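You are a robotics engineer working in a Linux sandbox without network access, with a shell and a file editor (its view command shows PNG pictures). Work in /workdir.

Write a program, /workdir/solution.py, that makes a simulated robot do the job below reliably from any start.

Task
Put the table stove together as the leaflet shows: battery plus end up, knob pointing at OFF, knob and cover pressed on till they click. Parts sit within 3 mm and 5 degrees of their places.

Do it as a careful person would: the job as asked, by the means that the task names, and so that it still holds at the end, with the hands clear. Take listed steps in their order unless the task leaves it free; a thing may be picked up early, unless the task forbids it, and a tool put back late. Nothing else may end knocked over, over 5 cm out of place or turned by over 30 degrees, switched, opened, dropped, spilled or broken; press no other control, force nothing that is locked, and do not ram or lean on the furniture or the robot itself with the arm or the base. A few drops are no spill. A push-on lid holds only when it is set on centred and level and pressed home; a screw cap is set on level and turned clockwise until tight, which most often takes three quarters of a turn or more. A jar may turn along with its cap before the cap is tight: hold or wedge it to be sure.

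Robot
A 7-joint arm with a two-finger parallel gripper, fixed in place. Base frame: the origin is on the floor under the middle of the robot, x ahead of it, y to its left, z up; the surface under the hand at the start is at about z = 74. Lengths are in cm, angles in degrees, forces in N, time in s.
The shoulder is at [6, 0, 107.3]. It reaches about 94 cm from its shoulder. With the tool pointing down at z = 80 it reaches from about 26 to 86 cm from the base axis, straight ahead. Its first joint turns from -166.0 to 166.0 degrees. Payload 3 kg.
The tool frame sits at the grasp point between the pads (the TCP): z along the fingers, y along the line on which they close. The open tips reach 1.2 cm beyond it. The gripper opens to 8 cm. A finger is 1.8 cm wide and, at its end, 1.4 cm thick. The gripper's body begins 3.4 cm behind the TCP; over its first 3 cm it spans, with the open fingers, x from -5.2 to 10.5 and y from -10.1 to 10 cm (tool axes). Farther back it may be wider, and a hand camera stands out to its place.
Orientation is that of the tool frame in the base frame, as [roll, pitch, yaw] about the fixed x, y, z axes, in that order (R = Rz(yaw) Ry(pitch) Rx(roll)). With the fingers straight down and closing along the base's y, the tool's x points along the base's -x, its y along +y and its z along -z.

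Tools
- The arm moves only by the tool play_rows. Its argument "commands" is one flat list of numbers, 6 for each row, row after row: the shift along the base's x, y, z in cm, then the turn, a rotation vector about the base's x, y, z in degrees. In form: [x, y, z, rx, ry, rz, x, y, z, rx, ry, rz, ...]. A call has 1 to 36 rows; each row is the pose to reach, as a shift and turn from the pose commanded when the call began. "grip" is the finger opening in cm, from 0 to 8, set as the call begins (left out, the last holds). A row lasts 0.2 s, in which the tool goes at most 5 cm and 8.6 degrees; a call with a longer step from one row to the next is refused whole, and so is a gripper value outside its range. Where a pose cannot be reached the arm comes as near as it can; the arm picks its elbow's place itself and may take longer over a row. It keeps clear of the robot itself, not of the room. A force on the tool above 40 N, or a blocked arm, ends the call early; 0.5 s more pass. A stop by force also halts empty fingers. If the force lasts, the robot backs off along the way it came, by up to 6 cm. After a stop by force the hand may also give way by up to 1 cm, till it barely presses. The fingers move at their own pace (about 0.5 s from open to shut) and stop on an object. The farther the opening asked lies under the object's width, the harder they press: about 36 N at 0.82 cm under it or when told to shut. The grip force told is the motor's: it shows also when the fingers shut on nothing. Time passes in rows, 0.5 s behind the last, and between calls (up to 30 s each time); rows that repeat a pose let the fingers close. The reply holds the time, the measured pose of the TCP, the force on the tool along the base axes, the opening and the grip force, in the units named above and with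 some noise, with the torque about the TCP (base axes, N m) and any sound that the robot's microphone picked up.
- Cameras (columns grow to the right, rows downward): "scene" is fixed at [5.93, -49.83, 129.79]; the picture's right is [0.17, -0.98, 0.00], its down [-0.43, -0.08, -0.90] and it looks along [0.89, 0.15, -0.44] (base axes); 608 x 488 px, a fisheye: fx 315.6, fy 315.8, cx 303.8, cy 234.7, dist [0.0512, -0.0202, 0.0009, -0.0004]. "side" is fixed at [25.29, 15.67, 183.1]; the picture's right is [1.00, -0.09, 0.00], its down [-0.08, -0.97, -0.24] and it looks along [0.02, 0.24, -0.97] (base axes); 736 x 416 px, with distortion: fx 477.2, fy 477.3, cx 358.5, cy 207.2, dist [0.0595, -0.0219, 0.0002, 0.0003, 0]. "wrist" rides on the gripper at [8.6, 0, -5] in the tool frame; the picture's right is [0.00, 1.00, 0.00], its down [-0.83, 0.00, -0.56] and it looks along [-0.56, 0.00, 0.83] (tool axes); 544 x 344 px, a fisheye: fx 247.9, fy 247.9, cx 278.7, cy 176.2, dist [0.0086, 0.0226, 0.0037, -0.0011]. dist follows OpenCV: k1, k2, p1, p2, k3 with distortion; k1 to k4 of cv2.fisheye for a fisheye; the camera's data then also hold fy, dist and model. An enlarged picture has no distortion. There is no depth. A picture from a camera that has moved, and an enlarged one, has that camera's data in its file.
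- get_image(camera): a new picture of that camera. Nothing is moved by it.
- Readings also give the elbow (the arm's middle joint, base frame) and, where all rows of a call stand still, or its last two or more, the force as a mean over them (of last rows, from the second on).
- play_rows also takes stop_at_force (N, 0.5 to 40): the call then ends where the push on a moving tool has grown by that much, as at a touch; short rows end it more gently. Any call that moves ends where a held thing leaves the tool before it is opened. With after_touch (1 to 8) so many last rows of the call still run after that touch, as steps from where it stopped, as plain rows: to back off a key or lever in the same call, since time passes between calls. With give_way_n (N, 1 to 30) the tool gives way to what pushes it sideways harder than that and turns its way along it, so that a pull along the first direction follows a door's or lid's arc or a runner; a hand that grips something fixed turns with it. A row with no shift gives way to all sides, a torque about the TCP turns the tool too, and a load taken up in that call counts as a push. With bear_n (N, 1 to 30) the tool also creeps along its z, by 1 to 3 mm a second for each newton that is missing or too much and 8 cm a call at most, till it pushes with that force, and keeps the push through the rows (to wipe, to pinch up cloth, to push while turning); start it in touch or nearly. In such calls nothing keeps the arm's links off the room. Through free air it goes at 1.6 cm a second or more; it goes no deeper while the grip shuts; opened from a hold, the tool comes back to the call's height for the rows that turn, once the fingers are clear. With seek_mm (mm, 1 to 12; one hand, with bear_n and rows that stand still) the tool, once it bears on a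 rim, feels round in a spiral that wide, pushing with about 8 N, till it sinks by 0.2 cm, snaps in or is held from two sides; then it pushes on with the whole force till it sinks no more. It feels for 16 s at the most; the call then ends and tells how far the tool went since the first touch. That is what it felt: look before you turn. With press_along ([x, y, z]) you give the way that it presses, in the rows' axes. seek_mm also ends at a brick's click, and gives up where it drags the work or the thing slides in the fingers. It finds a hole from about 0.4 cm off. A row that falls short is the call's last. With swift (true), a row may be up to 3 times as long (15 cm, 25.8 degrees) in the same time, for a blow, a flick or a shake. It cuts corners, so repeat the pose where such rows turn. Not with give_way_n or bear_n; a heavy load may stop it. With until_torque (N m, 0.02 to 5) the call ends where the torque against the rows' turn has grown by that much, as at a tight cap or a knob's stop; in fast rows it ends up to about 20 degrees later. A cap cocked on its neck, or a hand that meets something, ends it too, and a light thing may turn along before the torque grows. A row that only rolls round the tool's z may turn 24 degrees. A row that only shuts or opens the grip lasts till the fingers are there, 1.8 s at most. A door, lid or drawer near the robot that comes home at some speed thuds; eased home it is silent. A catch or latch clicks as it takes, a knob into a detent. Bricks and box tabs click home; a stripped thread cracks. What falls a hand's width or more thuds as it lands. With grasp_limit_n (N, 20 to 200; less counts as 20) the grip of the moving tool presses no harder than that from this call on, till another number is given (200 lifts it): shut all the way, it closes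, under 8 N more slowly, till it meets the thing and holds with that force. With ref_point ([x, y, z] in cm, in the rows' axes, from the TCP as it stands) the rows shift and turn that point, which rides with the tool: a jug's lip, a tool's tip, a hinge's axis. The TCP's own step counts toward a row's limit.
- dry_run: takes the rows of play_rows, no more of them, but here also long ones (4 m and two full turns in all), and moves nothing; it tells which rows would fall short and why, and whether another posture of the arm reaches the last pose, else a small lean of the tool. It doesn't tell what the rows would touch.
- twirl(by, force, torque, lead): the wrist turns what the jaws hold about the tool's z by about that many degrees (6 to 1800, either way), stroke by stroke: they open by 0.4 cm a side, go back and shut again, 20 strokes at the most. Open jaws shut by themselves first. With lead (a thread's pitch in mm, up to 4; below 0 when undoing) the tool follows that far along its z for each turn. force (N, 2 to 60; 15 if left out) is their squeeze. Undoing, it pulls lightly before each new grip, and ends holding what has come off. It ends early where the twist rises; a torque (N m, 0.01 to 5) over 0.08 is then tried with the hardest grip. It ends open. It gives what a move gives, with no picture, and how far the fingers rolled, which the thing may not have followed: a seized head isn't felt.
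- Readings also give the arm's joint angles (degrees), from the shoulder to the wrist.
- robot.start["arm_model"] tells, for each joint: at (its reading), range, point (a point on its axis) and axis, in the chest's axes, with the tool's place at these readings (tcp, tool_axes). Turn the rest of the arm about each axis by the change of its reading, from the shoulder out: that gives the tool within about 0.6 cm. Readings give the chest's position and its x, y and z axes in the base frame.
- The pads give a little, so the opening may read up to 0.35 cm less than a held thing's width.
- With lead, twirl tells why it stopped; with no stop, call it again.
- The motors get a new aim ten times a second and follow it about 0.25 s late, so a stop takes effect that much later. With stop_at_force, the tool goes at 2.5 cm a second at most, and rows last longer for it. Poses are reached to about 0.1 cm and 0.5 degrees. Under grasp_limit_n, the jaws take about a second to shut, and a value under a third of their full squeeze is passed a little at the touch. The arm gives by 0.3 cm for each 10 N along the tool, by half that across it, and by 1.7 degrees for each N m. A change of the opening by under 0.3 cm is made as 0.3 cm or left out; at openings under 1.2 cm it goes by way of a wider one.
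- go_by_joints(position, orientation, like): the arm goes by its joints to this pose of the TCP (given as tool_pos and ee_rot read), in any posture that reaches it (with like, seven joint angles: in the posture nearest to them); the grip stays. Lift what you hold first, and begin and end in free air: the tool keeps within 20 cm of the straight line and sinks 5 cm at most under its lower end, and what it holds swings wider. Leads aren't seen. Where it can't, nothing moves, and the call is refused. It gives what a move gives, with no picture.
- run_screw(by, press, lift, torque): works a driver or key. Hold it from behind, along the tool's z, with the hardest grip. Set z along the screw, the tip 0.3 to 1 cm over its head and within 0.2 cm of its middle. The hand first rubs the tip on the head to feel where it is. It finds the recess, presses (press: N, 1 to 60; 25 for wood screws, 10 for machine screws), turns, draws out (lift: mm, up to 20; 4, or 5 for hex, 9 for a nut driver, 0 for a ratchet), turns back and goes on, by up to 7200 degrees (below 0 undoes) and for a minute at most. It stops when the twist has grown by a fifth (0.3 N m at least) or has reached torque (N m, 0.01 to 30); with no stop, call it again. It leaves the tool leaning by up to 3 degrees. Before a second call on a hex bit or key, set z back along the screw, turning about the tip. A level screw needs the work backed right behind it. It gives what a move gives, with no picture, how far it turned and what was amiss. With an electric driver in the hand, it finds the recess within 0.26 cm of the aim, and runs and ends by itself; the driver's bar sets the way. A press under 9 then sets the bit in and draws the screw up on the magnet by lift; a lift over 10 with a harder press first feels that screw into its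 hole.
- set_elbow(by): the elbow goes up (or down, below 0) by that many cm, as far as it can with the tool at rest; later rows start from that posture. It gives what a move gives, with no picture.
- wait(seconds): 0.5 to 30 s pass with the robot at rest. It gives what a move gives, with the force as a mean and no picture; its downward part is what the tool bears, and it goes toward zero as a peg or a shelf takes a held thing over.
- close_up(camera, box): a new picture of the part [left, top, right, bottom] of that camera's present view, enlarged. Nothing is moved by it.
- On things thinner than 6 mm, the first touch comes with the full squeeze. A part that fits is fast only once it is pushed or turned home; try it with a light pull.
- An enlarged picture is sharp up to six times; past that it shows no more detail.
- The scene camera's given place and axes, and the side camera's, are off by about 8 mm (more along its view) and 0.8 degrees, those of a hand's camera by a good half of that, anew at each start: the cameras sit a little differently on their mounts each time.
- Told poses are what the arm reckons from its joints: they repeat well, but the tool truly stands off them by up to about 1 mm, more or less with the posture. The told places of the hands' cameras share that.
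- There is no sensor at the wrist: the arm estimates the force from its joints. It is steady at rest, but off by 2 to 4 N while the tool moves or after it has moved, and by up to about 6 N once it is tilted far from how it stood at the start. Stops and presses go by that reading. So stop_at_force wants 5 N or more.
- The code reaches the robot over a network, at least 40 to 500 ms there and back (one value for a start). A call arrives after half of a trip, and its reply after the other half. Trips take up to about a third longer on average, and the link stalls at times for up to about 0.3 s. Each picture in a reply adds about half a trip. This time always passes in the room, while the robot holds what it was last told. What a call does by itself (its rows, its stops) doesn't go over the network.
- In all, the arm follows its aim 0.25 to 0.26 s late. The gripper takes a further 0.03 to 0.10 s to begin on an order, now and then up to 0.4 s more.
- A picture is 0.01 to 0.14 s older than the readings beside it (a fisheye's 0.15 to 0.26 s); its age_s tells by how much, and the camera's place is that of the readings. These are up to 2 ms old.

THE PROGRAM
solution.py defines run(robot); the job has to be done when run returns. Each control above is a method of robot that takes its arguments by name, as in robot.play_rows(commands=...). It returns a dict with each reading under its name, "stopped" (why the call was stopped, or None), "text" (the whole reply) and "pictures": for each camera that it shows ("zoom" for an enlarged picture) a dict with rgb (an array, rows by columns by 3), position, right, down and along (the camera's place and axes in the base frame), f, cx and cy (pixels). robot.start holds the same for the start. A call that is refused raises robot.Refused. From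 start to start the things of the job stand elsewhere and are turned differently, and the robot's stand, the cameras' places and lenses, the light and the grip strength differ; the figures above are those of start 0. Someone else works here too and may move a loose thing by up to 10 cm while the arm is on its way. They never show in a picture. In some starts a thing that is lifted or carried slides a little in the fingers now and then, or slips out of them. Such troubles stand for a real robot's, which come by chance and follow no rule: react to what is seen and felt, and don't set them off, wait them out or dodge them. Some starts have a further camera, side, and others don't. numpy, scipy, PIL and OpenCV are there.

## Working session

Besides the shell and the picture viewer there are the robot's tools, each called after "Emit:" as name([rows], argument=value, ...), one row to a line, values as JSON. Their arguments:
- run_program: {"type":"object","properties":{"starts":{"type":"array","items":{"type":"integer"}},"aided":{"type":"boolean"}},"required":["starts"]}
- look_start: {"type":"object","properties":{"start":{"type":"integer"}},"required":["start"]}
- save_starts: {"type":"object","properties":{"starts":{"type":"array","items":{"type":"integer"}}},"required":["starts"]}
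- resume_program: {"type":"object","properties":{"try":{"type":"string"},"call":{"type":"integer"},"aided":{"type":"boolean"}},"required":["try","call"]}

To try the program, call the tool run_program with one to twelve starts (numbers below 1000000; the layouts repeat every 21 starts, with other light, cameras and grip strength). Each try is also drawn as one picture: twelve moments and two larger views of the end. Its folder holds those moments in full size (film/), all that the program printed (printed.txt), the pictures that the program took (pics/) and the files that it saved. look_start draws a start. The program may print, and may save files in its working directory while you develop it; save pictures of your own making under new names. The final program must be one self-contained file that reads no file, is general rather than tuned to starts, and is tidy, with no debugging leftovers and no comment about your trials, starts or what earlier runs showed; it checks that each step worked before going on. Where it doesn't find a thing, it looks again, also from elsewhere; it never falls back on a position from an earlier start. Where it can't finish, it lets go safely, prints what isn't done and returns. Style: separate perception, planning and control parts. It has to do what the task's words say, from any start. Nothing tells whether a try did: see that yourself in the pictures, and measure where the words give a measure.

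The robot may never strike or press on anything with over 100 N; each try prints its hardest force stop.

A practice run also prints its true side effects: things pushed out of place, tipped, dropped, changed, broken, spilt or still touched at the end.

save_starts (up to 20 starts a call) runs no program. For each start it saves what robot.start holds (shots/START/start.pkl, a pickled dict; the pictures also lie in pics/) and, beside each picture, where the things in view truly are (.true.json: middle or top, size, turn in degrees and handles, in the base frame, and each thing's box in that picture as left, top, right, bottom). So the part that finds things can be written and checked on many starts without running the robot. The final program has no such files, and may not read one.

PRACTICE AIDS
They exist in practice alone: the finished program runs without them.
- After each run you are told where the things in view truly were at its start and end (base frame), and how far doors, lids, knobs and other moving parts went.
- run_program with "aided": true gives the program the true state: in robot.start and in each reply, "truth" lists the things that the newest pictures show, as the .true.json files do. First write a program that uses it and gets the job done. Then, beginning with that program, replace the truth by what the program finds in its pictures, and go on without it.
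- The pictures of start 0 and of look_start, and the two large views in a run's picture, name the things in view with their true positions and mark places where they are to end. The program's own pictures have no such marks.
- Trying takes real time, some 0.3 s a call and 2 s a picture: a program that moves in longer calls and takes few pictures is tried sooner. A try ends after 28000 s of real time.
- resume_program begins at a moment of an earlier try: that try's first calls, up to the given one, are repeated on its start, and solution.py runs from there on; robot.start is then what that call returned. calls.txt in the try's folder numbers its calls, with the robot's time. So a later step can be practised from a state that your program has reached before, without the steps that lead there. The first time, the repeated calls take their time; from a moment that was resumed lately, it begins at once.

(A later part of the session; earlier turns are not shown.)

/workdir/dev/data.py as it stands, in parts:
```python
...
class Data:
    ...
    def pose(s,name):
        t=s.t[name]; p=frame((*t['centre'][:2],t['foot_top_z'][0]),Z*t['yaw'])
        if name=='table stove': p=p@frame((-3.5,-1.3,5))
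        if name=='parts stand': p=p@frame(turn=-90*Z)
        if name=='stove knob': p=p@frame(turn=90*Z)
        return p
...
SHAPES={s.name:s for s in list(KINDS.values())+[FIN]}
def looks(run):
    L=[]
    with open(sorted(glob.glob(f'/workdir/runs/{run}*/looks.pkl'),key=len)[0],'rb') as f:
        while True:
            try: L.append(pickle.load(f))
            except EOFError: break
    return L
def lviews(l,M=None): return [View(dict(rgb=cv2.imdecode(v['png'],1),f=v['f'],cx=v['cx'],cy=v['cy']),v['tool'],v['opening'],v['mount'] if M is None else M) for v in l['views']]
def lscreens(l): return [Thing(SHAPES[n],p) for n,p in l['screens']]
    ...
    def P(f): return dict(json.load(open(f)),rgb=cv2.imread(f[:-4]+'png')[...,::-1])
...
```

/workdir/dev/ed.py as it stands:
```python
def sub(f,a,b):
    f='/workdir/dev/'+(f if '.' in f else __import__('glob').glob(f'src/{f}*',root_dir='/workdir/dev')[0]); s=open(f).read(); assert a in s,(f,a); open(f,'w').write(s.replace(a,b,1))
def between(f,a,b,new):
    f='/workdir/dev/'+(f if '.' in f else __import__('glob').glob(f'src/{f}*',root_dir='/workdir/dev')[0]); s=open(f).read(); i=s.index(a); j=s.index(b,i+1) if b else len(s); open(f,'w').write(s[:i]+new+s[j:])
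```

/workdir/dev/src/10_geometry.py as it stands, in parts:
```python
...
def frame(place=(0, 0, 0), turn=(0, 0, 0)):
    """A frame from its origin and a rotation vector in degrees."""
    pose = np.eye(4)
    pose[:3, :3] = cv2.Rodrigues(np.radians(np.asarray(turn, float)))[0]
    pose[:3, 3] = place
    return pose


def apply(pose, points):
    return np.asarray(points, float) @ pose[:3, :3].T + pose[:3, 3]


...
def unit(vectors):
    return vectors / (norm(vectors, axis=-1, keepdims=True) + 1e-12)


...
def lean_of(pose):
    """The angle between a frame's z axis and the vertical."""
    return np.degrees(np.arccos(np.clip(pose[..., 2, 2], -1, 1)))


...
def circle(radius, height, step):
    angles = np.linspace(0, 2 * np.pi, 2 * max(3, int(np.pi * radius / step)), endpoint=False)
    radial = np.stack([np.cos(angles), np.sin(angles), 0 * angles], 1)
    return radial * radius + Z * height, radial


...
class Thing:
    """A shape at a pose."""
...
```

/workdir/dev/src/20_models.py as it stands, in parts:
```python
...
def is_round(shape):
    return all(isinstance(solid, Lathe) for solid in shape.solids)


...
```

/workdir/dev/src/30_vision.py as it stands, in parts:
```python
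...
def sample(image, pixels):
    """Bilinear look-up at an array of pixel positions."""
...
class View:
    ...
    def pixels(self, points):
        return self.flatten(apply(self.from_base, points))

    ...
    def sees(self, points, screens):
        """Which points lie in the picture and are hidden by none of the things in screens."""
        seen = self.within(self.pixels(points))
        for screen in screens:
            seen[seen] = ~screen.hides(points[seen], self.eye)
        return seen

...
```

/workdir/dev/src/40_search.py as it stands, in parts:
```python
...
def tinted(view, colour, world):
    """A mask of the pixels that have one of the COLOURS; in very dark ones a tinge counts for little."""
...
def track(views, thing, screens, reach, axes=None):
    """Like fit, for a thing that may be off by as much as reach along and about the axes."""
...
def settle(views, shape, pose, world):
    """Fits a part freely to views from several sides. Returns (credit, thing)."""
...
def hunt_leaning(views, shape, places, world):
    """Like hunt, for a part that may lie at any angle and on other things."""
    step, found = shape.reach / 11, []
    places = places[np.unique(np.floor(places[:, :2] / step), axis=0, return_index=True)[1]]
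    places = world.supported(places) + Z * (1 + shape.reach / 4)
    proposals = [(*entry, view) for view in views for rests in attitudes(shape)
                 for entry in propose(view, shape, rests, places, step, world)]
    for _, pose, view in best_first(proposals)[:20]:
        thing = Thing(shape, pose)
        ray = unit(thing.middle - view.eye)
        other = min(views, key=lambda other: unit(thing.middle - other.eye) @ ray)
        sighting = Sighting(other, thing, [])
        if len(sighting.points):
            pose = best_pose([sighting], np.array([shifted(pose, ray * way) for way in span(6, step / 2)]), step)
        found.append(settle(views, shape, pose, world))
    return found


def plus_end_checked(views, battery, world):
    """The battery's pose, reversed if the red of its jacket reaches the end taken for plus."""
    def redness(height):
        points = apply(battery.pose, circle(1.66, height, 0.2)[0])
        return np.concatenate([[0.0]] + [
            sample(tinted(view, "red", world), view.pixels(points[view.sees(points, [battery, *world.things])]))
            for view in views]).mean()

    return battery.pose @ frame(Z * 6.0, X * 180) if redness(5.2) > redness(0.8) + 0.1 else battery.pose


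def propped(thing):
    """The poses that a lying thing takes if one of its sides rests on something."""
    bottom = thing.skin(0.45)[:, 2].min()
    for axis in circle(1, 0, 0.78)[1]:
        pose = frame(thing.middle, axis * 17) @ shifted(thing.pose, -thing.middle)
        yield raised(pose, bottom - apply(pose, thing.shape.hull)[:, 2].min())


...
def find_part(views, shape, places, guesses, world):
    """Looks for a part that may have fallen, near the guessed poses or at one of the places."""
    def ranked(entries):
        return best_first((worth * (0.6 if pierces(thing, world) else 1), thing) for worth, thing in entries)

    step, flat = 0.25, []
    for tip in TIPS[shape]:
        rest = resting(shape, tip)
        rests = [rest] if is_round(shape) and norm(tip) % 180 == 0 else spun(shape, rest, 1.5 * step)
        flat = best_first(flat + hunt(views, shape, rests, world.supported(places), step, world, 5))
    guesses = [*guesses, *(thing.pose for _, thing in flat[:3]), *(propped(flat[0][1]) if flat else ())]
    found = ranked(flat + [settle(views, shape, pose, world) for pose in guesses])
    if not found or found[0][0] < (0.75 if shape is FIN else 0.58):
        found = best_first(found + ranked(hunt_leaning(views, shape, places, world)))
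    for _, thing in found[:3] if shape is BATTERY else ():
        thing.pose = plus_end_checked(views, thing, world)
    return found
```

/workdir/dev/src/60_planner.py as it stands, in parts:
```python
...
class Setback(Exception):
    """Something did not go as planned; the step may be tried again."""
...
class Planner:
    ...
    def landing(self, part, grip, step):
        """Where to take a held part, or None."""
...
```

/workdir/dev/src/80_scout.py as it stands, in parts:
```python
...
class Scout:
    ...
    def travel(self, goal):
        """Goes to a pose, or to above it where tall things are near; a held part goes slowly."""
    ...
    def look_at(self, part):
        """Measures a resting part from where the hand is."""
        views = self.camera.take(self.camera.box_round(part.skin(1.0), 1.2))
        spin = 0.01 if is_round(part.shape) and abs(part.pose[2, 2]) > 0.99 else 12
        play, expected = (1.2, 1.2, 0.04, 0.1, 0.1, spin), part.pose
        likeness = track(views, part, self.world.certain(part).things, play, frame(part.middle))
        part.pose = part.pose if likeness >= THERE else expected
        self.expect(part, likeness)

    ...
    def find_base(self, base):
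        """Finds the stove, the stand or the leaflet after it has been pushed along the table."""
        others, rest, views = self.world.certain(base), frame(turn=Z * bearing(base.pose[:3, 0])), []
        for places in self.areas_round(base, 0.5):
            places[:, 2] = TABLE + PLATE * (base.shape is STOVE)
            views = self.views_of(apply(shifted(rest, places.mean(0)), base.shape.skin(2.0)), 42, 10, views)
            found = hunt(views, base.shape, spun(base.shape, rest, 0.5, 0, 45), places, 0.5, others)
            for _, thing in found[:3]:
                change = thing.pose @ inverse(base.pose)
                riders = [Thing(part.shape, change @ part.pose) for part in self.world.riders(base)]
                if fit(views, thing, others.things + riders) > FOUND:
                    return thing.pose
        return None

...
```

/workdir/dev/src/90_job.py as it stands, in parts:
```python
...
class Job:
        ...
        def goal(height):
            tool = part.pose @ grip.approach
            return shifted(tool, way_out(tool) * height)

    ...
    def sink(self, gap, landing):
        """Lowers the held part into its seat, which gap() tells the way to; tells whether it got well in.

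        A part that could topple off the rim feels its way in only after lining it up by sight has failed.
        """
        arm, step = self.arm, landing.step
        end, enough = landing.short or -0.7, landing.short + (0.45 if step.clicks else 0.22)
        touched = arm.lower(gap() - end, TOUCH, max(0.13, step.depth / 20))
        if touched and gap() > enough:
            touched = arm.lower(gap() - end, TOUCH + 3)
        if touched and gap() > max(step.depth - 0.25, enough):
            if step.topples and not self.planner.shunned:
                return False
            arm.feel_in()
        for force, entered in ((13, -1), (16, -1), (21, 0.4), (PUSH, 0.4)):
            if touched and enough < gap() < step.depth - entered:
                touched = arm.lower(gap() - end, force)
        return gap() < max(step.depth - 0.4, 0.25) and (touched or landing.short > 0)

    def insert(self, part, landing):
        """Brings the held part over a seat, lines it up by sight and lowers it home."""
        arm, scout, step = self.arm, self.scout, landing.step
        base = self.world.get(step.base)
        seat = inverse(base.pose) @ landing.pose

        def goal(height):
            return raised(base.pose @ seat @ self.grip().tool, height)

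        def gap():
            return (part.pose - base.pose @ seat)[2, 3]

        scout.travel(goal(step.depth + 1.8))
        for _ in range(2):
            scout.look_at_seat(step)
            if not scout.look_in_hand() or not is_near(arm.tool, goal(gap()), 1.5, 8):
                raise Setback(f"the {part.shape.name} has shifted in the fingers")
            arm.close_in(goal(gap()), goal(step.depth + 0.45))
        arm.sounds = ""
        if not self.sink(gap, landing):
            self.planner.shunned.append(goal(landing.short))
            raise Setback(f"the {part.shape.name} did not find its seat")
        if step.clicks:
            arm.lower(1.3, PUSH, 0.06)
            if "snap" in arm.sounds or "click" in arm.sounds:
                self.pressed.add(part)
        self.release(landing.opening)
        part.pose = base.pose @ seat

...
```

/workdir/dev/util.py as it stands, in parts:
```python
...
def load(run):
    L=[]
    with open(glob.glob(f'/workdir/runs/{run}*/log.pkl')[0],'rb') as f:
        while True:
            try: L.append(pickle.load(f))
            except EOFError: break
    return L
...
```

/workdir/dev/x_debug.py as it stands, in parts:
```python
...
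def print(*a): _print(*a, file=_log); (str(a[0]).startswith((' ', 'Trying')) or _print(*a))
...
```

```bash
cd /workdir; python - <<'E'
import glob,re
for d in sorted(glob.glob('/workdir/runs/0[234]*/trace.txt')):
    L=open(d).read().split('\n')
    for i,l in enumerate(L):
        if l.startswith('  G battery cover'):
            o=[]
            for m in L[i+1:i+16]:
                if 'look_at battery cover' in m:
                    e=re.search(r'cover ([\d.]+) .*?(?:err \[([^\]]*)\])?( yaw|$)',m); o.append(e[1]+' '+' '.join((e[2] or '').split()[:2]))
                if "'grip': 0}" in m: o.append('W '+re.search(r' w ([\d.]+ [\d.]+)',m)[1]); break
            print(d.split('/')[-2][:11],' | '.join(o))
E
python - <<'E'
import cv2,numpy as np
I=[cv2.resize((255*(cv2.imread(f'/workdir/runs/041_start59/{f}.jpg')/255)**.6).astype(np.uint8),(600,600))[100:450] for f in 'abcd']
cv2.imwrite('/workdir/tmp/m.jpg',np.vstack([np.hstack(I[:2]),np.hstack(I[2:])]))
E
```

```text
023_start1 0.81 0.12 0.02 | 0.73 0.11 0.01 | W 4.93 36.6
023_start6 0.85 0.19 0.16 | 0.79 0.18 0.18 | W 4.98 30.8
023_start7 0.86 0.17 -0.07 | 0.86 0.18 -0.07 | W 4.9 41.8
023_start8 0.85 0.1 0.01 | 0.79 0.06 0.03 | W 4.98 41.3
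023_start9 0.81 0.02 0.12 | 0.72 0.03 0.1 | W 4.96 38.7
024_start10 0.84 0.09 -0.09 | 0.80 0.07 -0.06 | W 4.96 33.6
024_start11 0.82 0.04 -0.07 | 0.78 0.02 -0.06 | W 5.01 31.8
024_start14 0.78 0.07 0.07 | 0.73 0.08 0.04 | W 4.97 31.5
024_start17 0.69 0.09 -0.02 | 0.48 0.12 0.04 | W 4.91 28.4
024_start18 0.88 0.06 0.02 | 0.85 0.04 0.03 | W 4.99 32.1
031_start12 0.88 0.04 -0.04 | 0.80 0.01 -0.05 | W 4.92 27.4
031_start13 0.84 0.03 0.01 | 0.71 0.01 -0.03 | W 4.93 33.4
031_start13 0.68 0.03 -0.01 | 0.64 0.02 -0.03 | W 4.99 34.2
034_start42 0.77 -0.03 -0.09 | 0.75 -0.04 -0.12 | W 4.99 36.2
034_start45 0.91 -0.07 0.04 | 0.81 -0.09 0.01 | W 4.88 33.8
034_start47 0.84 -0.02 -0.09 | 0.78 -0.03 -0.06 | W 4.97 24.8
034_start60 0.89 0.1 0.01 | 0.81 0.08 0.02 | W 4.94 28.6
034_start61 0.85 -0.04 0.01 | 0.81 -0.04 -0.01 | W 4.9 36.3
034_start62 0.85 -0.04 -0.01 | 0.79 -0.06 -0.01 | W 4.92 26.8
035_start43 0.86 -0. -0.02 | 0.77 0.03 -0.02 | W 4.93 33.0
035_start44 0.84 -0.02 0. | 0.81 -0. -0.02 | W 4.94 28.8
035_start46 0.78 0.05 0.03 | 0.71 0.04 -0. | W 4.99 42.4
035_start48 0.80 0.03 -0.03 | 0.76 0.01 -0.05 | W 4.96 34.8
035_start49 0.80 0.07 0.01 | 0.79 0.04 -0.01 | W 4.93 30.3
035_start50 0.86 -0.06 -0.07 | 0.81 -0.05 -0.03 | W 4.92 41.0
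037_start52 0.78 -0.08 0.04 | 0.67 -0.09 0.03 | W 4.9 39.9
037_start53 0.78 0.04 -0.04 | 0.72 0.03 -0.05 | W 5.0 32.8
037_start54 0.88 -0.02 -0.11 | 0.06 1.62 8.71
037_start54 0.85 -0.03 -0.04 | 0.77 -0.04 -0. | W 4.99 32.5
037_start55 0.77 0.02 0.01 | 0.69 -0.02 0.02 | W 4.93 23.9
037_start56 0.77 0.03 -0.03 | 0.68 0. -0.03 | W 4.97 30.3
037_start56 0.80 0.04 0.02 | 0.80 0.02 -0.02 | W 4.94 29.9
037_start57 0.82 0.02 -0.02 | 0.77 0.02 0. | W 4.99 32.4
040_start51 0.87 -0.04 -0.02 | 0.83 -0.08 -0.01 | W 4.96 24.0
040_start52 0.79 -0.06 0.03 | 0.69 -0.08 0.03 | W 4.94 39.4
040_start59 0.53 0.1 -0.11 | 0.32 0.45 -0.11 | W 4.86 39.9
040_start59 0.58 0.06 -0.11 | 0.43 -0. -0.11 | W 4.91 40.5
040_start63 0.80 -0.04 -0. | 0.75 -0.02 -0.02 | W 4.96 27.9
040_start64 0.80 0.09 -0.11 | 0.74 0.07 -0.12 | W 4.95 23.9
```

View /workdir/tmp/m.jpg

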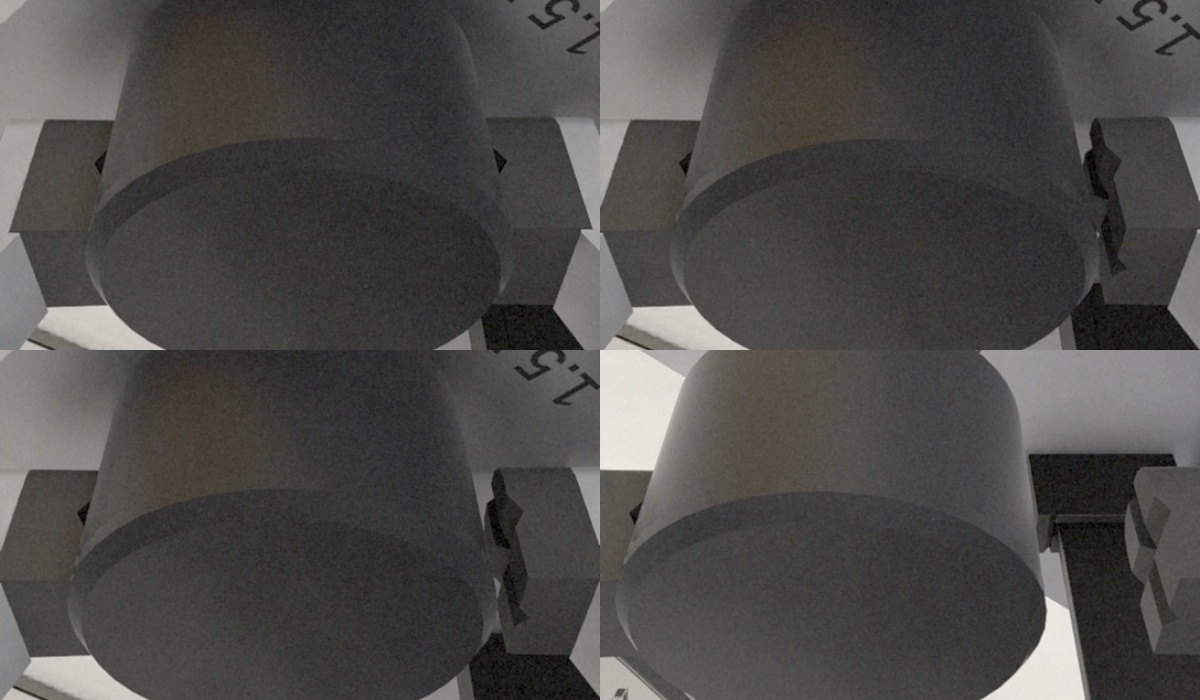

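```bash
cd /workdir/runs/040_start59/ov; python - <<'E'
import cv2,numpy as np
F=['517_0','520_0','525_0']
I=[cv2.resize(cv2.imread(f+'.jpg'),(480,480)) for f in F]
cv2.imwrite('/workdir/tmp/m.jpg',np.hstack(I))
E
cd /workdir/dev; grep -h " look_at " ../runs/040_start59/trace.txt | sed 's/  */ /g; s/\[ /[/g' | awk '{printf "%s; ", $0}' | sed 's/ L //g; s/look_at //g; s/yaw [-0-9.]* //g' | cut -c1-3000; cat > t18.py <<'E'
from data import *
np.set_printoptions(precision=2,suppress=True,linewidth=200)
for l in looks(sys.argv[1]):
    if l.get('who')=='look_at':
        V=lviews(l); S=lscreens(l); t=Thing(SHAPES[l['name']],l['before']); sp=.01 if is_round(t.shape) else 12
        r=track(V,t,S,(1.2,1.2,.3,.1,.1,sp),frame(t.middle)); print(l['n'],l['name'],round(l['r'],2),round(r,2),t.middle-l['truth']['centre'])
E
python t18.py 040_start59
```

```text
61 igniter 0.53 [0.09 -0.02 0. ] [-0. 0. -0.] err [0.06 -0.13 0.26] tilt 0 0.9; 64 igniter 0.64 [0.02 0.01 -0.01] [0. 0. -0.] err [0.04 -0.14 0.27] tilt 0 0.9; 94 flame probe 0.69 [-0.08 -0.13 -0.03] [0. 0. 0.] err [0.15 0.05 0. ] tilt 0 0.0; 97 flame probe 0.64 [-0.06 0.05 -0.03] [0. 0. 0.] err [0.16 0.13 0.01] tilt 0 0.0; 128 burner head 0.68 [0.16 -0.08 -0.02] [0. -0. 0.] err [0.08 0.06 0.03] tilt 0 0.0; 131 burner head 0.45 [-0.01 0.02 -0.02] [-0. -0. -0.] err [0.07 0.06 0.05] tilt 0 0.0; 161 drip pan 0.67 [0.26 -0.15 -0.06] [-0. -0. 0.] err [0.18 -0.01 0.04] tilt 0 0.0; 164 drip pan 0.47 [-0.06 0.05 -0.01] [-0. -0. 0.] err [0.12 0.03 0.06] tilt 0 0.1; 194 flame ring 0.68 [0.29 0.07 -0.02] [-0. -0. -0.] err [0.11 0.06 -0.02] tilt 0 0.0; 197 flame ring 0.55 [0.04 0.07 -0.02] [0. 0. 0.] err [0.07 -0.01 -0. ] tilt 0 0.0; 230 centre cap 0.74 [0.23 -0.16 -0.04] [0. -0. -0.] err [0.16 -0.08 -0.04] tilt 0 0.0; 233 centre cap 0.40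 [-0.03 0.06 0. ] [0. 0. -0.] err [0.1 -0.05 -0.04] tilt 0 0.0; 284 support fin 0.89 [-0.15 -0.04 -0. ] [0. 0. -0.4] err [0.17 0.09 0.04] tilt 0 0.0; 287 support fin 0.88 [-0.1 0.08 -0.01] [0. 0. -0.8] err [0.07 0.09 0.05] tilt 0 0.0; 321 support fin 0.83 [-0.02 -0.04 -0.01] [0. 0. 0.1] err [0.15 -0.11 0.04] tilt 0 0.0; 324 support fin 0.80 [-0.21 0.13 -0.01] [0. 0. 1.1] err [0.36 -0.14 0.05] tilt 0 0.0; 359 support fin 0.85 [-0.09 0.08 0.01] [0. 0. 0.3] err [0.19 0.01 -0.11] tilt 0 1.0; 362 support fin 0.58 [-0.24 0.09 0.05] [-0.3 -0. -1.8] err [0.5 0.1 -0.12] tilt 0 1.0; 399 support fin 0.83 [-0.02 -0.02 -0.01] [0. 0. 0.2] err [0.19 -0.15 0.04] tilt 0 0.0; 402 support fin 0.78 [-0.17 0.09 -0. ] [0. 0. 0.4] err [0.37 -0.2 0.04] tilt 0 0.0; 442 support fin 0.89 [-0.17 -0.1 -0.03] [0. 0. -0.2] err [0.07 0.11 0.04] tilt 0 0.0; 445 support fin 0.91 [-0.08 0.05 -0.02] [0.1 0. -0.3] err [-0.01 0.12 0.04] tilt 0 0.0; 481 battery 0.64 [0.17 -0.08 -0.01] [0. -0. -0.] err [0.12 0.12 -0.01] tilt 0 0.0; 484 battery 0.50 [-0.07 0.06 -0. ] [0. 0. -0.] err [0.08 0.21 -0.01] tilt 0 0.0; 517 battery cover 0.53 [-0.06 -0.32 -0. ] [0. 0. 0.] err [0.1 -0.11 0.06] tilt 0 0.0; 520 battery cover 0.32 [-0.34 -0.1 -0.01] [-0. -0. -0.] err [0.45 -0.11 0.07] tilt 0 0.0; 615 battery cover 0.58 [0.07 -0.01 0.02] [0. 0. 0.] err [0.06 -0.11 0.41] tilt 180 0.4; 618 battery cover 0.43 [0.04 0.04 0.02] [0. -0. -0.] err [-0. -0.11 0.39] tilt 180 0.4; 
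61 igniter 0.53 0.53 [ 0.09 -0.12  0.23]
64 igniter 0.64 0.64 [ 0.02 -0.15  0.28]
94 flame probe 0.69 0.68 [ 0.17  0.07 -0.06]
97 flame probe 0.64 0.68 [0.12 0.1  0.08]
128 burner head 0.68 0.76 [0.1  0.02 0.11]
131 burner head 0.45 0.7 [ 0.11 -0.02  0.13]
161 drip pan 0.67 0.82 [ 0.19 -0.07  0.23]
164 drip pan 0.47 0.64 [ 0.18 -0.25  0.27]
194 flame ring 0.68 0.79 [0.15 0.03 0.07]
197 flame ring 0.55 0.65 [ 0.12 -0.05  0.06]
230 centre cap 0.74 0.85 [ 0.16 -0.18  0.11]
233 centre cap 0.4 0.63 [ 0.09 -0.26  0.09]
284 support fin 0.89 0.91 [0.19 0.06 0.08]
287 support fin 0.88 0.89 [ 0.15 -0.05  0.13]
321 support fin 0.83 0.85 [ 0.08 -0.07  0.16]
324 support fin 0.8 0.83 [ 0.15 -0.05  0.18]
359 support fin 0.85 0.87 [ 0.1  -0.03 -0.02]
362 support fin 0.58 0.88 [ 0.06 -0.02  0.14]
399 support fin 0.83 0.83 [ 0.13 -0.11  0.14]
402 support fin 0.78 0.85 [ 0.19 -0.11  0.18]
442 support fin 0.89 0.9 [0.08 0.09 0.08]
445 support fin 0.91 0.9 [0.06 0.   0.14]
481 battery 0.64 0.68 [0.09 0.04 0.12]
484 battery 0.5 0.66 [0.04 0.03 0.13]
517 battery cover 0.53 0.73 [ 0.02 -0.11  0.21]
520 battery cover 0.32 0.63 [ 0.03 -0.13  0.23]
615 battery cover 0.58 0.6 [ 0.07 -0.1   0.38]
618 battery cover 0.43 0.44 [ 0.02 -0.09  0.36]
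```

View /workdir/tmp/m.jpg

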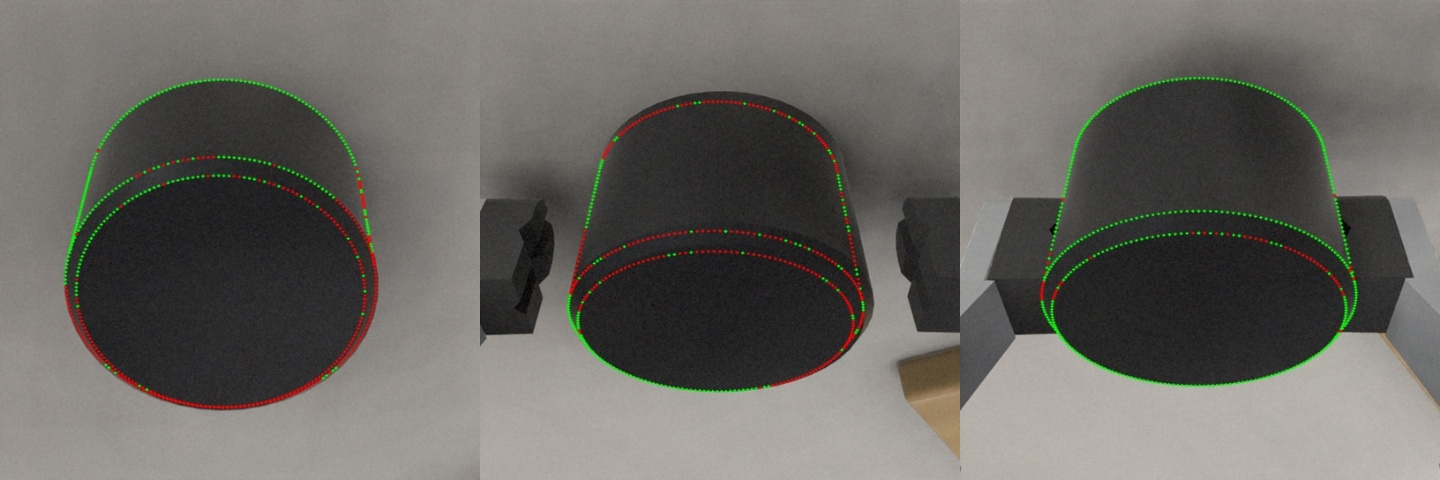

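```bash
cd /workdir/dev; cat > t18.py <<'E'
from data import *
np.set_printoptions(precision=2,suppress=True,linewidth=200)
O=[]
for d in sorted(glob.glob('/workdir/runs/03[457]_start*')+glob.glob('/workdir/runs/040_start*'))[int(sys.argv[1])::2]:
    run=os.path.basename(d)
    if not os.path.exists(d+'/looks.pkl'): continue
    last=(-99,None)
    for l in looks(run):
        if l.get('who')=='look_at' and l['truth']:
            V=lviews(l); S=lscreens(l); o=[]; second=l['n']-last[0]<6; P=[]
            for i,(zp,tp) in enumerate(((.04,.1),(.3,.8))):
                t=Thing(SHAPES[l['name']],last[1][i] if second else l['before']); sp=.01 if is_round(t.shape) and abs(t.pose[2,2])>.99 else 12
                r=track(V,t,S,(1.2,1.2,zp,tp,tp,sp),frame(t.middle)); o+=[r,*(t.middle-l['truth']['centre'])]; P.append(t.pose)
            O.append((run,l['n'],l['name'],second,np.array(o))); last=(l['n'],P)
pickle.dump(O,open(f'/workdir/tmp/la{sys.argv[1]}.pkl','wb'))
E
export OMP_NUM_THREADS=1 OPENBLAS_NUM_THREADS=1; (timeout 570 python t18.py 0 & timeout 570 python t18.py 1; wait); ls -la ../tmp/la?.pkl
```

```text
-rw-r--r-- 1 agent agent 40458 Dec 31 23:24 ../tmp/la0.pkl
-rw-r--r-- 1 agent agent 39592 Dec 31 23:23 ../tmp/la1.pkl
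```

```bash
cd /workdir/dev; python - <<'E'
import pickle,numpy as np
np.set_printoptions(precision=2,suppress=True,linewidth=200)
O=pickle.load(open('../tmp/la0.pkl','rb'))+pickle.load(open('../tmp/la1.pkl','rb'))
for name in sorted({o[2] for o in O}):
    A=np.array([o[4] for o in O if o[2]==name and o[3] and o[4][0]>.28 and abs(o[4][1:3]).max()<1]); print(f'{name:14s}',len(A),A.mean(0),A.std(0))
for o in O:
    a=o[4]
    if o[3] and (np.hypot(*a[1:3])>.25 or np.hypot(*a[5:7])>.25 or abs(a[7])>.2) or min(a[0],a[4])<.4: print(o[0],o[1],o[2],o[3],a)
E
```

```text
battery        24 [ 0.76  0.   -0.02  0.    0.77  0.01 -0.04  0.02] [0.07 0.07 0.08 0.02 0.04 0.07 0.05 0.05]
battery cover  25 [ 0.73  0.01 -0.03  0.09  0.74 -0.01 -0.03  0.1 ] [0.12 0.1  0.05 0.07 0.08 0.05 0.05 0.07]
burner head    25 [ 0.79  0.   -0.02  0.03  0.8   0.   -0.03  0.04] [0.08 0.04 0.06 0.03 0.04 0.04 0.05 0.03]
centre cap     27 [ 0.72 -0.01 -0.01 -0.02  0.77 -0.02 -0.04  0.02] [0.1  0.08 0.04 0.02 0.07 0.07 0.07 0.03]
drip pan       25 [ 0.83  0.02 -0.06  0.04  0.85  0.02 -0.07  0.05] [0.08 0.06 0.06 0.04 0.04 0.06 0.06 0.05]
flame probe    27 [ 0.77  0.04  0.01  0.01  0.77  0.02 -0.    0.03] [0.05 0.07 0.06 0.01 0.05 0.05 0.05 0.04]
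flame ring     27 [ 0.79  0.01 -0.02 -0.02  0.81  0.01 -0.02 -0.01] [0.07 0.05 0.05 0.03 0.05 0.05 0.05 0.04]
igniter        23 [ 0.67  0.03  0.01  0.06  0.7   0.01 -0.01  0.09] [0.06 0.04 0.06 0.04 0.05 0.04 0.05 0.05]
knob           23 [ 0.82 -0.01 -0.02  0.05  0.82 -0.01 -0.02  0.06] [0.04 0.04 0.04 0.02 0.04 0.04 0.05 0.03]
support fin    102 [ 0.87  0.03  0.01 -0.01  0.89  0.01 -0.01  0.03] [0.08 0.1  0.08 0.06 0.04 0.05 0.05 0.05]
034_start42 229 flame ring True [ 0.05  3.78  8.04 -0.09  0.06  3.95  7.75 -0.33]
035_start43 348 support fin True [ 0.74 -0.13  0.28 -0.12  0.94 -0.02  0.03  0.01]
035_start51 464 support fin True [ 0.57 15.67 14.04 -4.59  0.49 15.79 13.31 -4.56]
040_start51 500 battery True [ 0.04  2.13  5.82 -0.01  0.05  1.11  6.87  0.26]
037_start52 170 drip pan True [ 0.08 -5.74  2.02 -0.05  0.08 -5.77  2.23 -0.19]
037_start52 380 support fin True [ 0.56  0.24  0.06 -0.29  0.87 -0.07 -0.05 -0.03]
037_start54 505 battery cover True [ 0.06  1.62  8.71  0.08  0.05  2.13 10.26  0.34]
040_start59 64 igniter True [ 0.64  0.04 -0.14  0.27  0.64  0.02 -0.15  0.28]
040_start59 233 centre cap True [ 0.4   0.1  -0.05 -0.04  0.69  0.1  -0.27  0.1 ]
040_start59 324 support fin True [ 0.8   0.36 -0.14  0.05  0.83  0.13 -0.04  0.2 ]
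040_start59 362 support fin True [ 0.58  0.5   0.1  -0.12  0.86  0.05 -0.02  0.15]
040_start59 402 support fin True [ 0.78  0.37 -0.2   0.04  0.87  0.2  -0.11  0.18]
040_start59 520 battery cover True [ 0.32  0.45 -0.11  0.07  0.67  0.03 -0.13  0.23]
040_start59 618 battery cover True [ 0.43 -0.   -0.11  0.39  0.45  0.02 -0.1   0.36]
```

```bash
cd /workdir/dev; python - <<'E'
from ed import *
sub('80',"(1.2, 1.2, 0.04, 0.1, 0.1, spin)","(1.2, 1.2, 0.3, 0.8, 0.8, spin)")
E
cat > t19.py <<'E'
from data import *
np.set_printoptions(precision=2,suppress=True,linewidth=200)
K=[]
for d in sorted(glob.glob('/workdir/runs/0[234]*_start*')):
    run=os.path.basename(d)
    if not os.path.exists(d+'/looks.pkl') or 'battery cover' not in open(d+'/trace.txt').read(): continue
    for l in looks(run):
        if l['name']=='battery cover' and (l['fn']=='find_part' and l['found'] and l['found'][0][0]>.35 or l.get('who')=='look_at' and l['r']>.4): K.append(dict(l,run=run))
pickle.dump(K,open('/workdir/tmp/covers.pkl','wb')); print(len(K))
E
python t19.py; cat > t20.py <<'E'
from data import *
np.set_printoptions(precision=2,suppress=True,linewidth=200)
U=[]
for l in pickle.load(open('/workdir/tmp/covers.pkl','rb')):
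    fp=l['fn']=='find_part'; pose=l['found'][0][1] if fp else l['after']; tr=next((t for t in l['truth'] if t['name']=='battery cover'),None) if fp else l['truth']; o=[]
    for v in lviews(l):
        for z,s in ((0,-1),(2.9,1)):
            c=unit(v.eye-apply(pose,Z*z))@pose[:3,2]*s
            if c>.25:
                rim=sample(v.rgb,v.pixels(apply(pose,circle(2.38,z-s*.08,.15)[0]))).mean(1); inn=sample(v.rgb,v.pixels(apply(pose,circle(1.85,z,.15)[0]))).mean(1)
                o.append((round(c,1),round(float(np.percentile(inn,30)/np.median(rim)),2)))
    if fp or tr and tr['tilt']>20: print(l['run'],l['n'],round(lean_of(pose)),tr and tr['tilt'],*[f'{a}:{b}' for a,b in o])
    else: U+=[b for a,b in o]
print(np.sort(U))
E
python t20.py
```

```text
87
022_start0 265 0 0 0.9:1.14 0.9:1.33
022_start0 271 0 0 0.9:0.64 0.9:1.03
031_start13 1224 17 20 1.0:0.89 0.9:0.84
031_start13 1230 20 20 1.0:0.81 0.7:0.77
037_start54 515 0 0 0.8:0.74 1.0:0.9
037_start54 522 0 0 0.9:0.62 0.9:0.97
037_start56 504 15 15 0.9:1.14 1.0:1.1
037_start56 511 15 15 0.9:0.66 0.8:0.48
040_start59 593 176 180 0.7:0.09 0.8:0.06
040_start59 600 1 180 0.9:0.16 0.9:0.13
040_start59 609 0 180 0.9:0.17 0.9:0.11 0.9:0.11 0.5:0.11
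040_start59 615 0 180 0.8:0.14
040_start59 618 0 180 0.5:0.07
[0.31 0.39 0.43 0.5  0.51 0.51 0.52 0.53 0.54 0.54 0.55 0.55 0.55 0.56 0.58 0.58 0.58 0.59 0.59 0.6  0.61 0.62 0.62 0.62 0.63 0.63 0.64 0.65 0.66 0.67 0.67 0.67 0.68 0.68 0.68 0.68 0.68 0.69 0.69
 0.69 0.69 0.7  0.7  0.7  0.7  0.7  0.71 0.71 0.72 0.72 0.72 0.74 0.74 0.74 0.74 0.74 0.75 0.75 0.75 0.75 0.76 0.76 0.76 0.77 0.77 0.77 0.78 0.78 0.79 0.8  0.81 0.82 0.83 0.96]
```

```bash
cd /workdir; cat > solution.py <<'E'
import numpy as np, cv2
from scipy.spatial.transform import Rotation as R
def run(robot):
    def p(tag, rows=None, **k):
        r = robot.play_rows(commands=rows or [0]*24, **k)
        t = [(x['centre'], x['tilt'], x['yaw']) for x in r.get('truth') or [] if x['name'] == 'battery cover']
        print(tag, r['tool_pos'], r['force'], r['gripper_width'], r['grip_force'], (r['stopped'] or '')[:80], r.get('heard'), t)
    M = R.from_euler('xyz', robot.start['ee_rot'], degrees=True).as_matrix()
    p('open', grip=5.3)
    rows = lambda a, S: [float(v) for s in S for v in [*(M[:, a] * s), 0, 0, 0]]
    p('x+', rows(0, [.1, .2, .3, .4, .5, .5, .5]))
    p('x-', rows(0, [-.2, -.4, -.6, -.8, -1, -1, -1]))
    p('x0', rows(0, [.1, .2, .3, .4, .5, .5, .5]))
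    p('open', grip=5.86)
    p('z', rows(2, [.1, .2, .3, .4, .5, .5, .5]))
    p('open', grip=6.5)
    p('up', [0,0,1,0,0,0, 0,0,2,0,0,0, 0,0,3,0,0,0, 0,0,4,0,0,0])
E
```

```text
(no output)
```

Emit:
resume_program(try="040_start59", call=541, aided=true)

```text
start 59: the program ran to its end; ended at 1171 s after 8 calls; force stops 0; side effects: cell cover is still touched; picture: runs/042_start59/film.png
truly, at the start (base frame, cm): table stove middle [38.0, 38.0, 77.5], turned -45.0 degrees; igniter middle [56.7, 10.5, 76.2], turned 59.0 degrees; flame probe middle [68.6, 29.1, 76.4], turned 85.0 degrees; burner head middle [9.7, 47.5, 76.3], turned 108.0 degrees; flame ring middle [1.8, 69.2, 74.7], turned -33.0 degrees; centre cap middle [48.4, 17.1, 75.2], turned -137.0 degrees; drip pan middle [22.5, 57.1, 75.0], turned 137.0 degrees; support fin middle [58.1, 27.7, 78.7], turned 45.0 degrees; support fin middle [61.7, 24.2, 78.7], turned 45.0 degrees; support fin middle [65.2, 20.6, 78.7], turned 45.0 degrees; support fin middle [68.7, 17.1, 78.7], turned 45.0 degrees; battery middle [35.4, 66.7, 77.1], turned 42.0 degrees; battery cover middle [57.1, 1.5, 75.4], turned -85.0 degrees; stove knob middle [41.8, 15.1, 75.4], turned -142.0 degrees
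truly, at the end (base frame, cm): table stove middle [38.3, 38.0, 77.5], turned -45.0 degrees; igniter middle [35.9, 43.2, 81.7], turned 109.0 degrees; flame probe middle [38.4, 40.7, 81.8], turned 39.0 degrees; burner head middle [34.8, 39.6, 81.7], turned 48.0 degrees; flame ring middle [34.8, 39.6, 83.4], turned -77.0 degrees; centre cap middle [34.9, 39.6, 84.0], turned -152.0 degrees; drip pan middle [34.8, 39.6, 80.0], turned 77.0 degrees; support fin middle [42.4, 39.7, 82.7], turned 0.0 degrees; support fin middle [34.8, 47.1, 82.7], turned 90.0 degrees; support fin middle [27.3, 39.5, 82.7], turned 180.0 degrees; support fin middle [34.9, 32.1, 82.7], turned -90.0 degrees; battery middle [49.4, 33.4, 78.3], turned 57.0 degrees; battery cover middle [49.9, 33.3, 84.0], turned -10.0 degrees; stove knob middle [41.8, 15.1, 75.4], turned -142.0 degrees; parts stand middle [61.6, 20.6, 75.2], turned -45.0 degrees; leaflet middle [60.7, 62.5, 87.3], turned -48.0 degrees
open [49.25, 33.58, 81.08] [-1.0, 0.0, 0.0] 4.89 0.2  None [([49.1, 33.3, 80.5], 0, -11.0)]
x+ [49.25, 33.56, 81.08] [1.7, 9.9, -2.2] 4.89 0.0  None [([49.1, 33.3, 80.5], 0, -10.0)]
x- [49.25, 33.57, 81.08] [-1.9, -11.6, 2.4] 4.89 0.1  None [([49.1, 33.3, 80.5], 0, -11.0)]
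x0 [49.08, 33.57, 81.08] [-6.8, -4.3, 1.7] 5.19 0.1  None [([49.1, 33.3, 80.5], 0, -11.0)]
open [48.81, 33.56, 81.06] [-7.8, -1.0, 1.4] 5.75 0.1  None [([49.1, 33.3, 80.5], 0, -11.0)]
z [48.86, 33.56, 81.05] [-15.1, -5.7, 14.1] 5.67 0.0  None [([49.1, 33.3, 80.5], 0, -11.0)]
open [48.5, 33.56, 81.06] [-7.5, -0.8, 2.7] 6.43 0.1  None [([49.1, 33.3, 80.5], 0, -11.0)]
up [49.22, 33.61, 84.58] [-0.2, -0.1, 0.2] 6.54 0.1  pop [([49.9, 33.3, 84.0], 1, -10.0)]
```

```bash
cd /workdir/dev; python - <<'E'
from ed import *
between('40',"def plus_end_checked","def propped",'''def is_battery_reversed(views, battery, world):
    """Whether the red of its jacket reaches the end taken for plus."""
    def redness(height):
        points = apply(battery.pose, circle(1.66, height, 0.2)[0])
        return np.concatenate([[0.0]] + [
            sample(tinted(view, "red", world), view.pixels(points[view.sees(points, [battery, *world.things])]))
            for view in views]).mean()

    return redness(5.2) > redness(0.8) + 0.1


def is_cover_reversed(views, cover):
    """Whether the end taken for its top is dark within the rim, as the open end is, or the other is not."""
    votes = 0.0
    for view in views:
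        facing = unit(view.eye - cover.middle) @ cover.pose[:3, 2]
        rim, inside = (sample(view.rgb, view.pixels(apply(cover.pose, circle(radius, 2.85 * (facing > 0), 0.15)[0])))
                       for radius in (2.38, 1.85))
        darkness = np.log((0.38 * np.median(rim) + 1) / (np.percentile(inside, 30) + 1))
        votes += facing * np.clip(darkness, -1, 1) * (abs(facing) > 0.3)
    return votes > 0.3


''')
between('40',"    for _, thing in found[:3] if shape is BATTERY","    return found",'''    for _, thing in found[:3]:
        if shape is BATTERY and is_battery_reversed(views, thing, world):
            thing.pose = thing.pose @ frame(Z * 6.0, X * 180)
        if shape is COVER and is_cover_reversed(views, thing):
            thing.pose = settle(views, shape, thing.pose @ frame(Z * 2.7, X * 180), world)[1].pose
''')
sub('90',"if step.topples and not self.planner.shunned:","if step.topples and len(self.planner.shunned) < 2:")
sub('90',"""        scout.travel(goal(step.depth + 1.8))
""","""        scout.travel(goal(step.depth + 1.8))
        self.planner.shunned.append(goal(landing.short))
""")
sub('90',"""            self.planner.shunned.append(goal(landing.short))
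            raise Setback(f"the {part.shape.name} did not find its seat")
""","""            raise Setback(f"the {part.shape.name} did not find its seat")
        self.planner.shunned.pop()
""")
E
python t_find.py 040_start59:593,600,609 037_start56:511 2>&1 | cut -c1-260; cat t5.py; cat src/50_kinematics.py; ls -d ../runs/*start16 ../runs/*start37
```

```text
040_start59 | 593 0.60>0.60/0.23 3s | 600 0.53!>0.53/0.11 7s | 609 0.51!>0.51/0.05 13s
037_start56 | 511 0.61>0.66/0.06 3s
from t_plan import *
np.set_printoptions(precision=1,suppress=True,linewidth=200)
D=Data(16); W,P=world_of(D); ig=W.get(IGNITER); lf=W.get(LEAFLET); K=P.kinematics
print(D.t['leaflet'])
sheet=Thing(Shape('s','white',[block((-21,21),(0,30.5),(-.2,.2),frame((0,-9.7,.4),X*59))]),lf.pose); rest=W.without(ig,lf)
G=lattice(range(0,360,10),range(-80,61,10),range(-50,51,10),(2.9,4.6))
T=np.array([tool_pose(ig.pose[:3,3]+Z*z,h,p)@frame(turn=X*s) for h,p,s,z in G])
ok=(P.room_gaps(T,2.0)>=LEAST_GAPS).all(1); G,T=G[ok],T[ok]
gap=np.array([P.hand_gaps(t,2.0,[sheet,*rest])[1:].min(initial=9) for t in T]); ok=gap>.45; G,T,gap=G[ok],T[ok],gap[ok]; print(len(G))
flange=T[:,:3,3]-T[:,:3,2]*10.0
# distance of nearest possible wrist centre from the shoulder
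top=T[:,:3,3]-T[:,:3,2]*20.7; d=K.shoulder-top; along=(d*T[:,:3,2]).sum(1); across=norm(d-along[:,None]*T[:,:3,2],axis=1); dist=np.hypot(along,across-8.8)
print('max',norm(K.points[3]-K.points[0])+norm(K.points[4]-K.points[3]))
J,room=K.solve(T)
for s in (0,10,20,30,40):
    I=np.where(abs(G[:,2])==s)[0]
    for i in I[np.argsort(dist[I])[:5]]: print(G[i],'gap %.1f dist %.1f room %.0f'%(gap[i],dist[i],room[i]),J[i].round())
# ======================================================================================
# Planning, part 1: what the arm can reach
# ======================================================================================


def tool_pose(place, heading, pitch=0.0):
    """Fingers down with the camera looking towards heading; a pitch below 0 raises the camera."""
    return frame(place, Z * (heading + 180)) @ frame(turn=Y * pitch) @ frame(turn=X * 180)


def heading_of(tools):
    return np.degrees(np.arctan2(-tools[..., 0, 1], tools[..., 1, 1]))


class Kinematics:
    """The arm's joints, with the elbow kept up."""

    def __init__(self, start):
        model, chest = start["arm_model"], np.array(start["chest position"])
        self.zero = np.array(model["at"])
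        self.limits = np.array(model["range"]).T
        self.points = np.array(model["point"]) + chest
        self.axes = unit(np.array(model["axis"]))
        self.tool = frame(np.array(model["tcp"]) + chest)
        self.tool[:3, :3] = Rotation.from_matrix(np.array(model["tool_axes"]).T).as_matrix()
        self.shoulder = self.points[0]

    def azimuth(self, places):
        return bearing((np.asarray(places) - self.shoulder).T)

    def radius(self, places):
        return norm((np.asarray(places) - self.shoulder)[..., :2], axis=-1)

    def place(self, azimuth, radius, height):
        return self.shoulder * (1, 1, 0) + heading_vector(azimuth) * radius + Z * height

    def roll(self, tools):
        """About what the last joint reads at these tool poses."""
        middle = self.limits[:, 6].mean()
        return middle + wrap(self.azimuth(tools[..., :3, 3]) - heading_of(tools) - middle)

    def forward(self, joints):
        """Tool poses, joint axes and joint places for rows of joint angles."""
        chain = np.tile(np.eye(4), (len(joints), 1, 1))
        axes, points = [], []
        for axis, point, turns in zip(self.axes, self.points, (joints - self.zero).T):
            axes.append(chain[:, :3, :3] @ axis)
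            points.append(chain[:, :3, :3] @ point + chain[:, :3, 3])
            link = np.tile(np.eye(4), (len(joints), 1, 1))
            link[:, :3, :3] = Rotation.from_rotvec(turns[:, None] * axis, degrees=True).as_matrix()
            link[:, :3, 3] = point - link[:, :3, :3] @ point
            chain = chain @ link
        return chain @ self.tool, np.stack(axes, 1), np.stack(points, 1)

    def solve(self, tools):
        """Joint angles for a stack of tool poses, and their room to the limits (below 0: no way)."""
        tools = np.asarray(tools)
        far = (self.radius(tools[:, :3, 3]) - 50) / 30
        joints = np.array([0, 15, 0, 125, 0, 40, 0]) + far[:, None] * (0, 35, 0, -55, 0, 15, 0)
        joints[:, 0], joints[:, 6] = self.azimuth(tools[:, :3, 3]), self.roll(tools)
        ease = np.array([1, 1, 0.15, 1, 1, 1, 1])
        for damping in np.geomspace(0.1, 1e-4, 16):
            reached, axes, points = self.forward(joints)
            twist = Rotation.from_matrix(tools[:, :3, :3] @ reached[:, :3, :3].transpose(0, 2, 1))
            miss = np.hstack([(tools[:, :3, 3] - reached[:, :3, 3]) / 30, twist.as_rotvec()])
            effect = np.dstack([np.cross(axes, reached[:, None, :3, 3] - points) / 30, axes]) * ease[:, None]
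            gram = effect.transpose(0, 2, 1) @ effect + damping * np.eye(6)
            step = (effect @ np.linalg.solve(gram, miss[..., None]))[..., 0] * ease
            joints = np.clip(joints + np.degrees(step).clip(-30, 30), *self.limits)
        room = np.minimum(joints - self.limits[0] - (0, 0, 0, 14, 0, 0, 0), self.limits[1] - joints).min(1)
        return joints, np.where(norm(miss, axis=1) < 0.004, room, -1.0)


../runs/012_start37
../runs/032_start16
```

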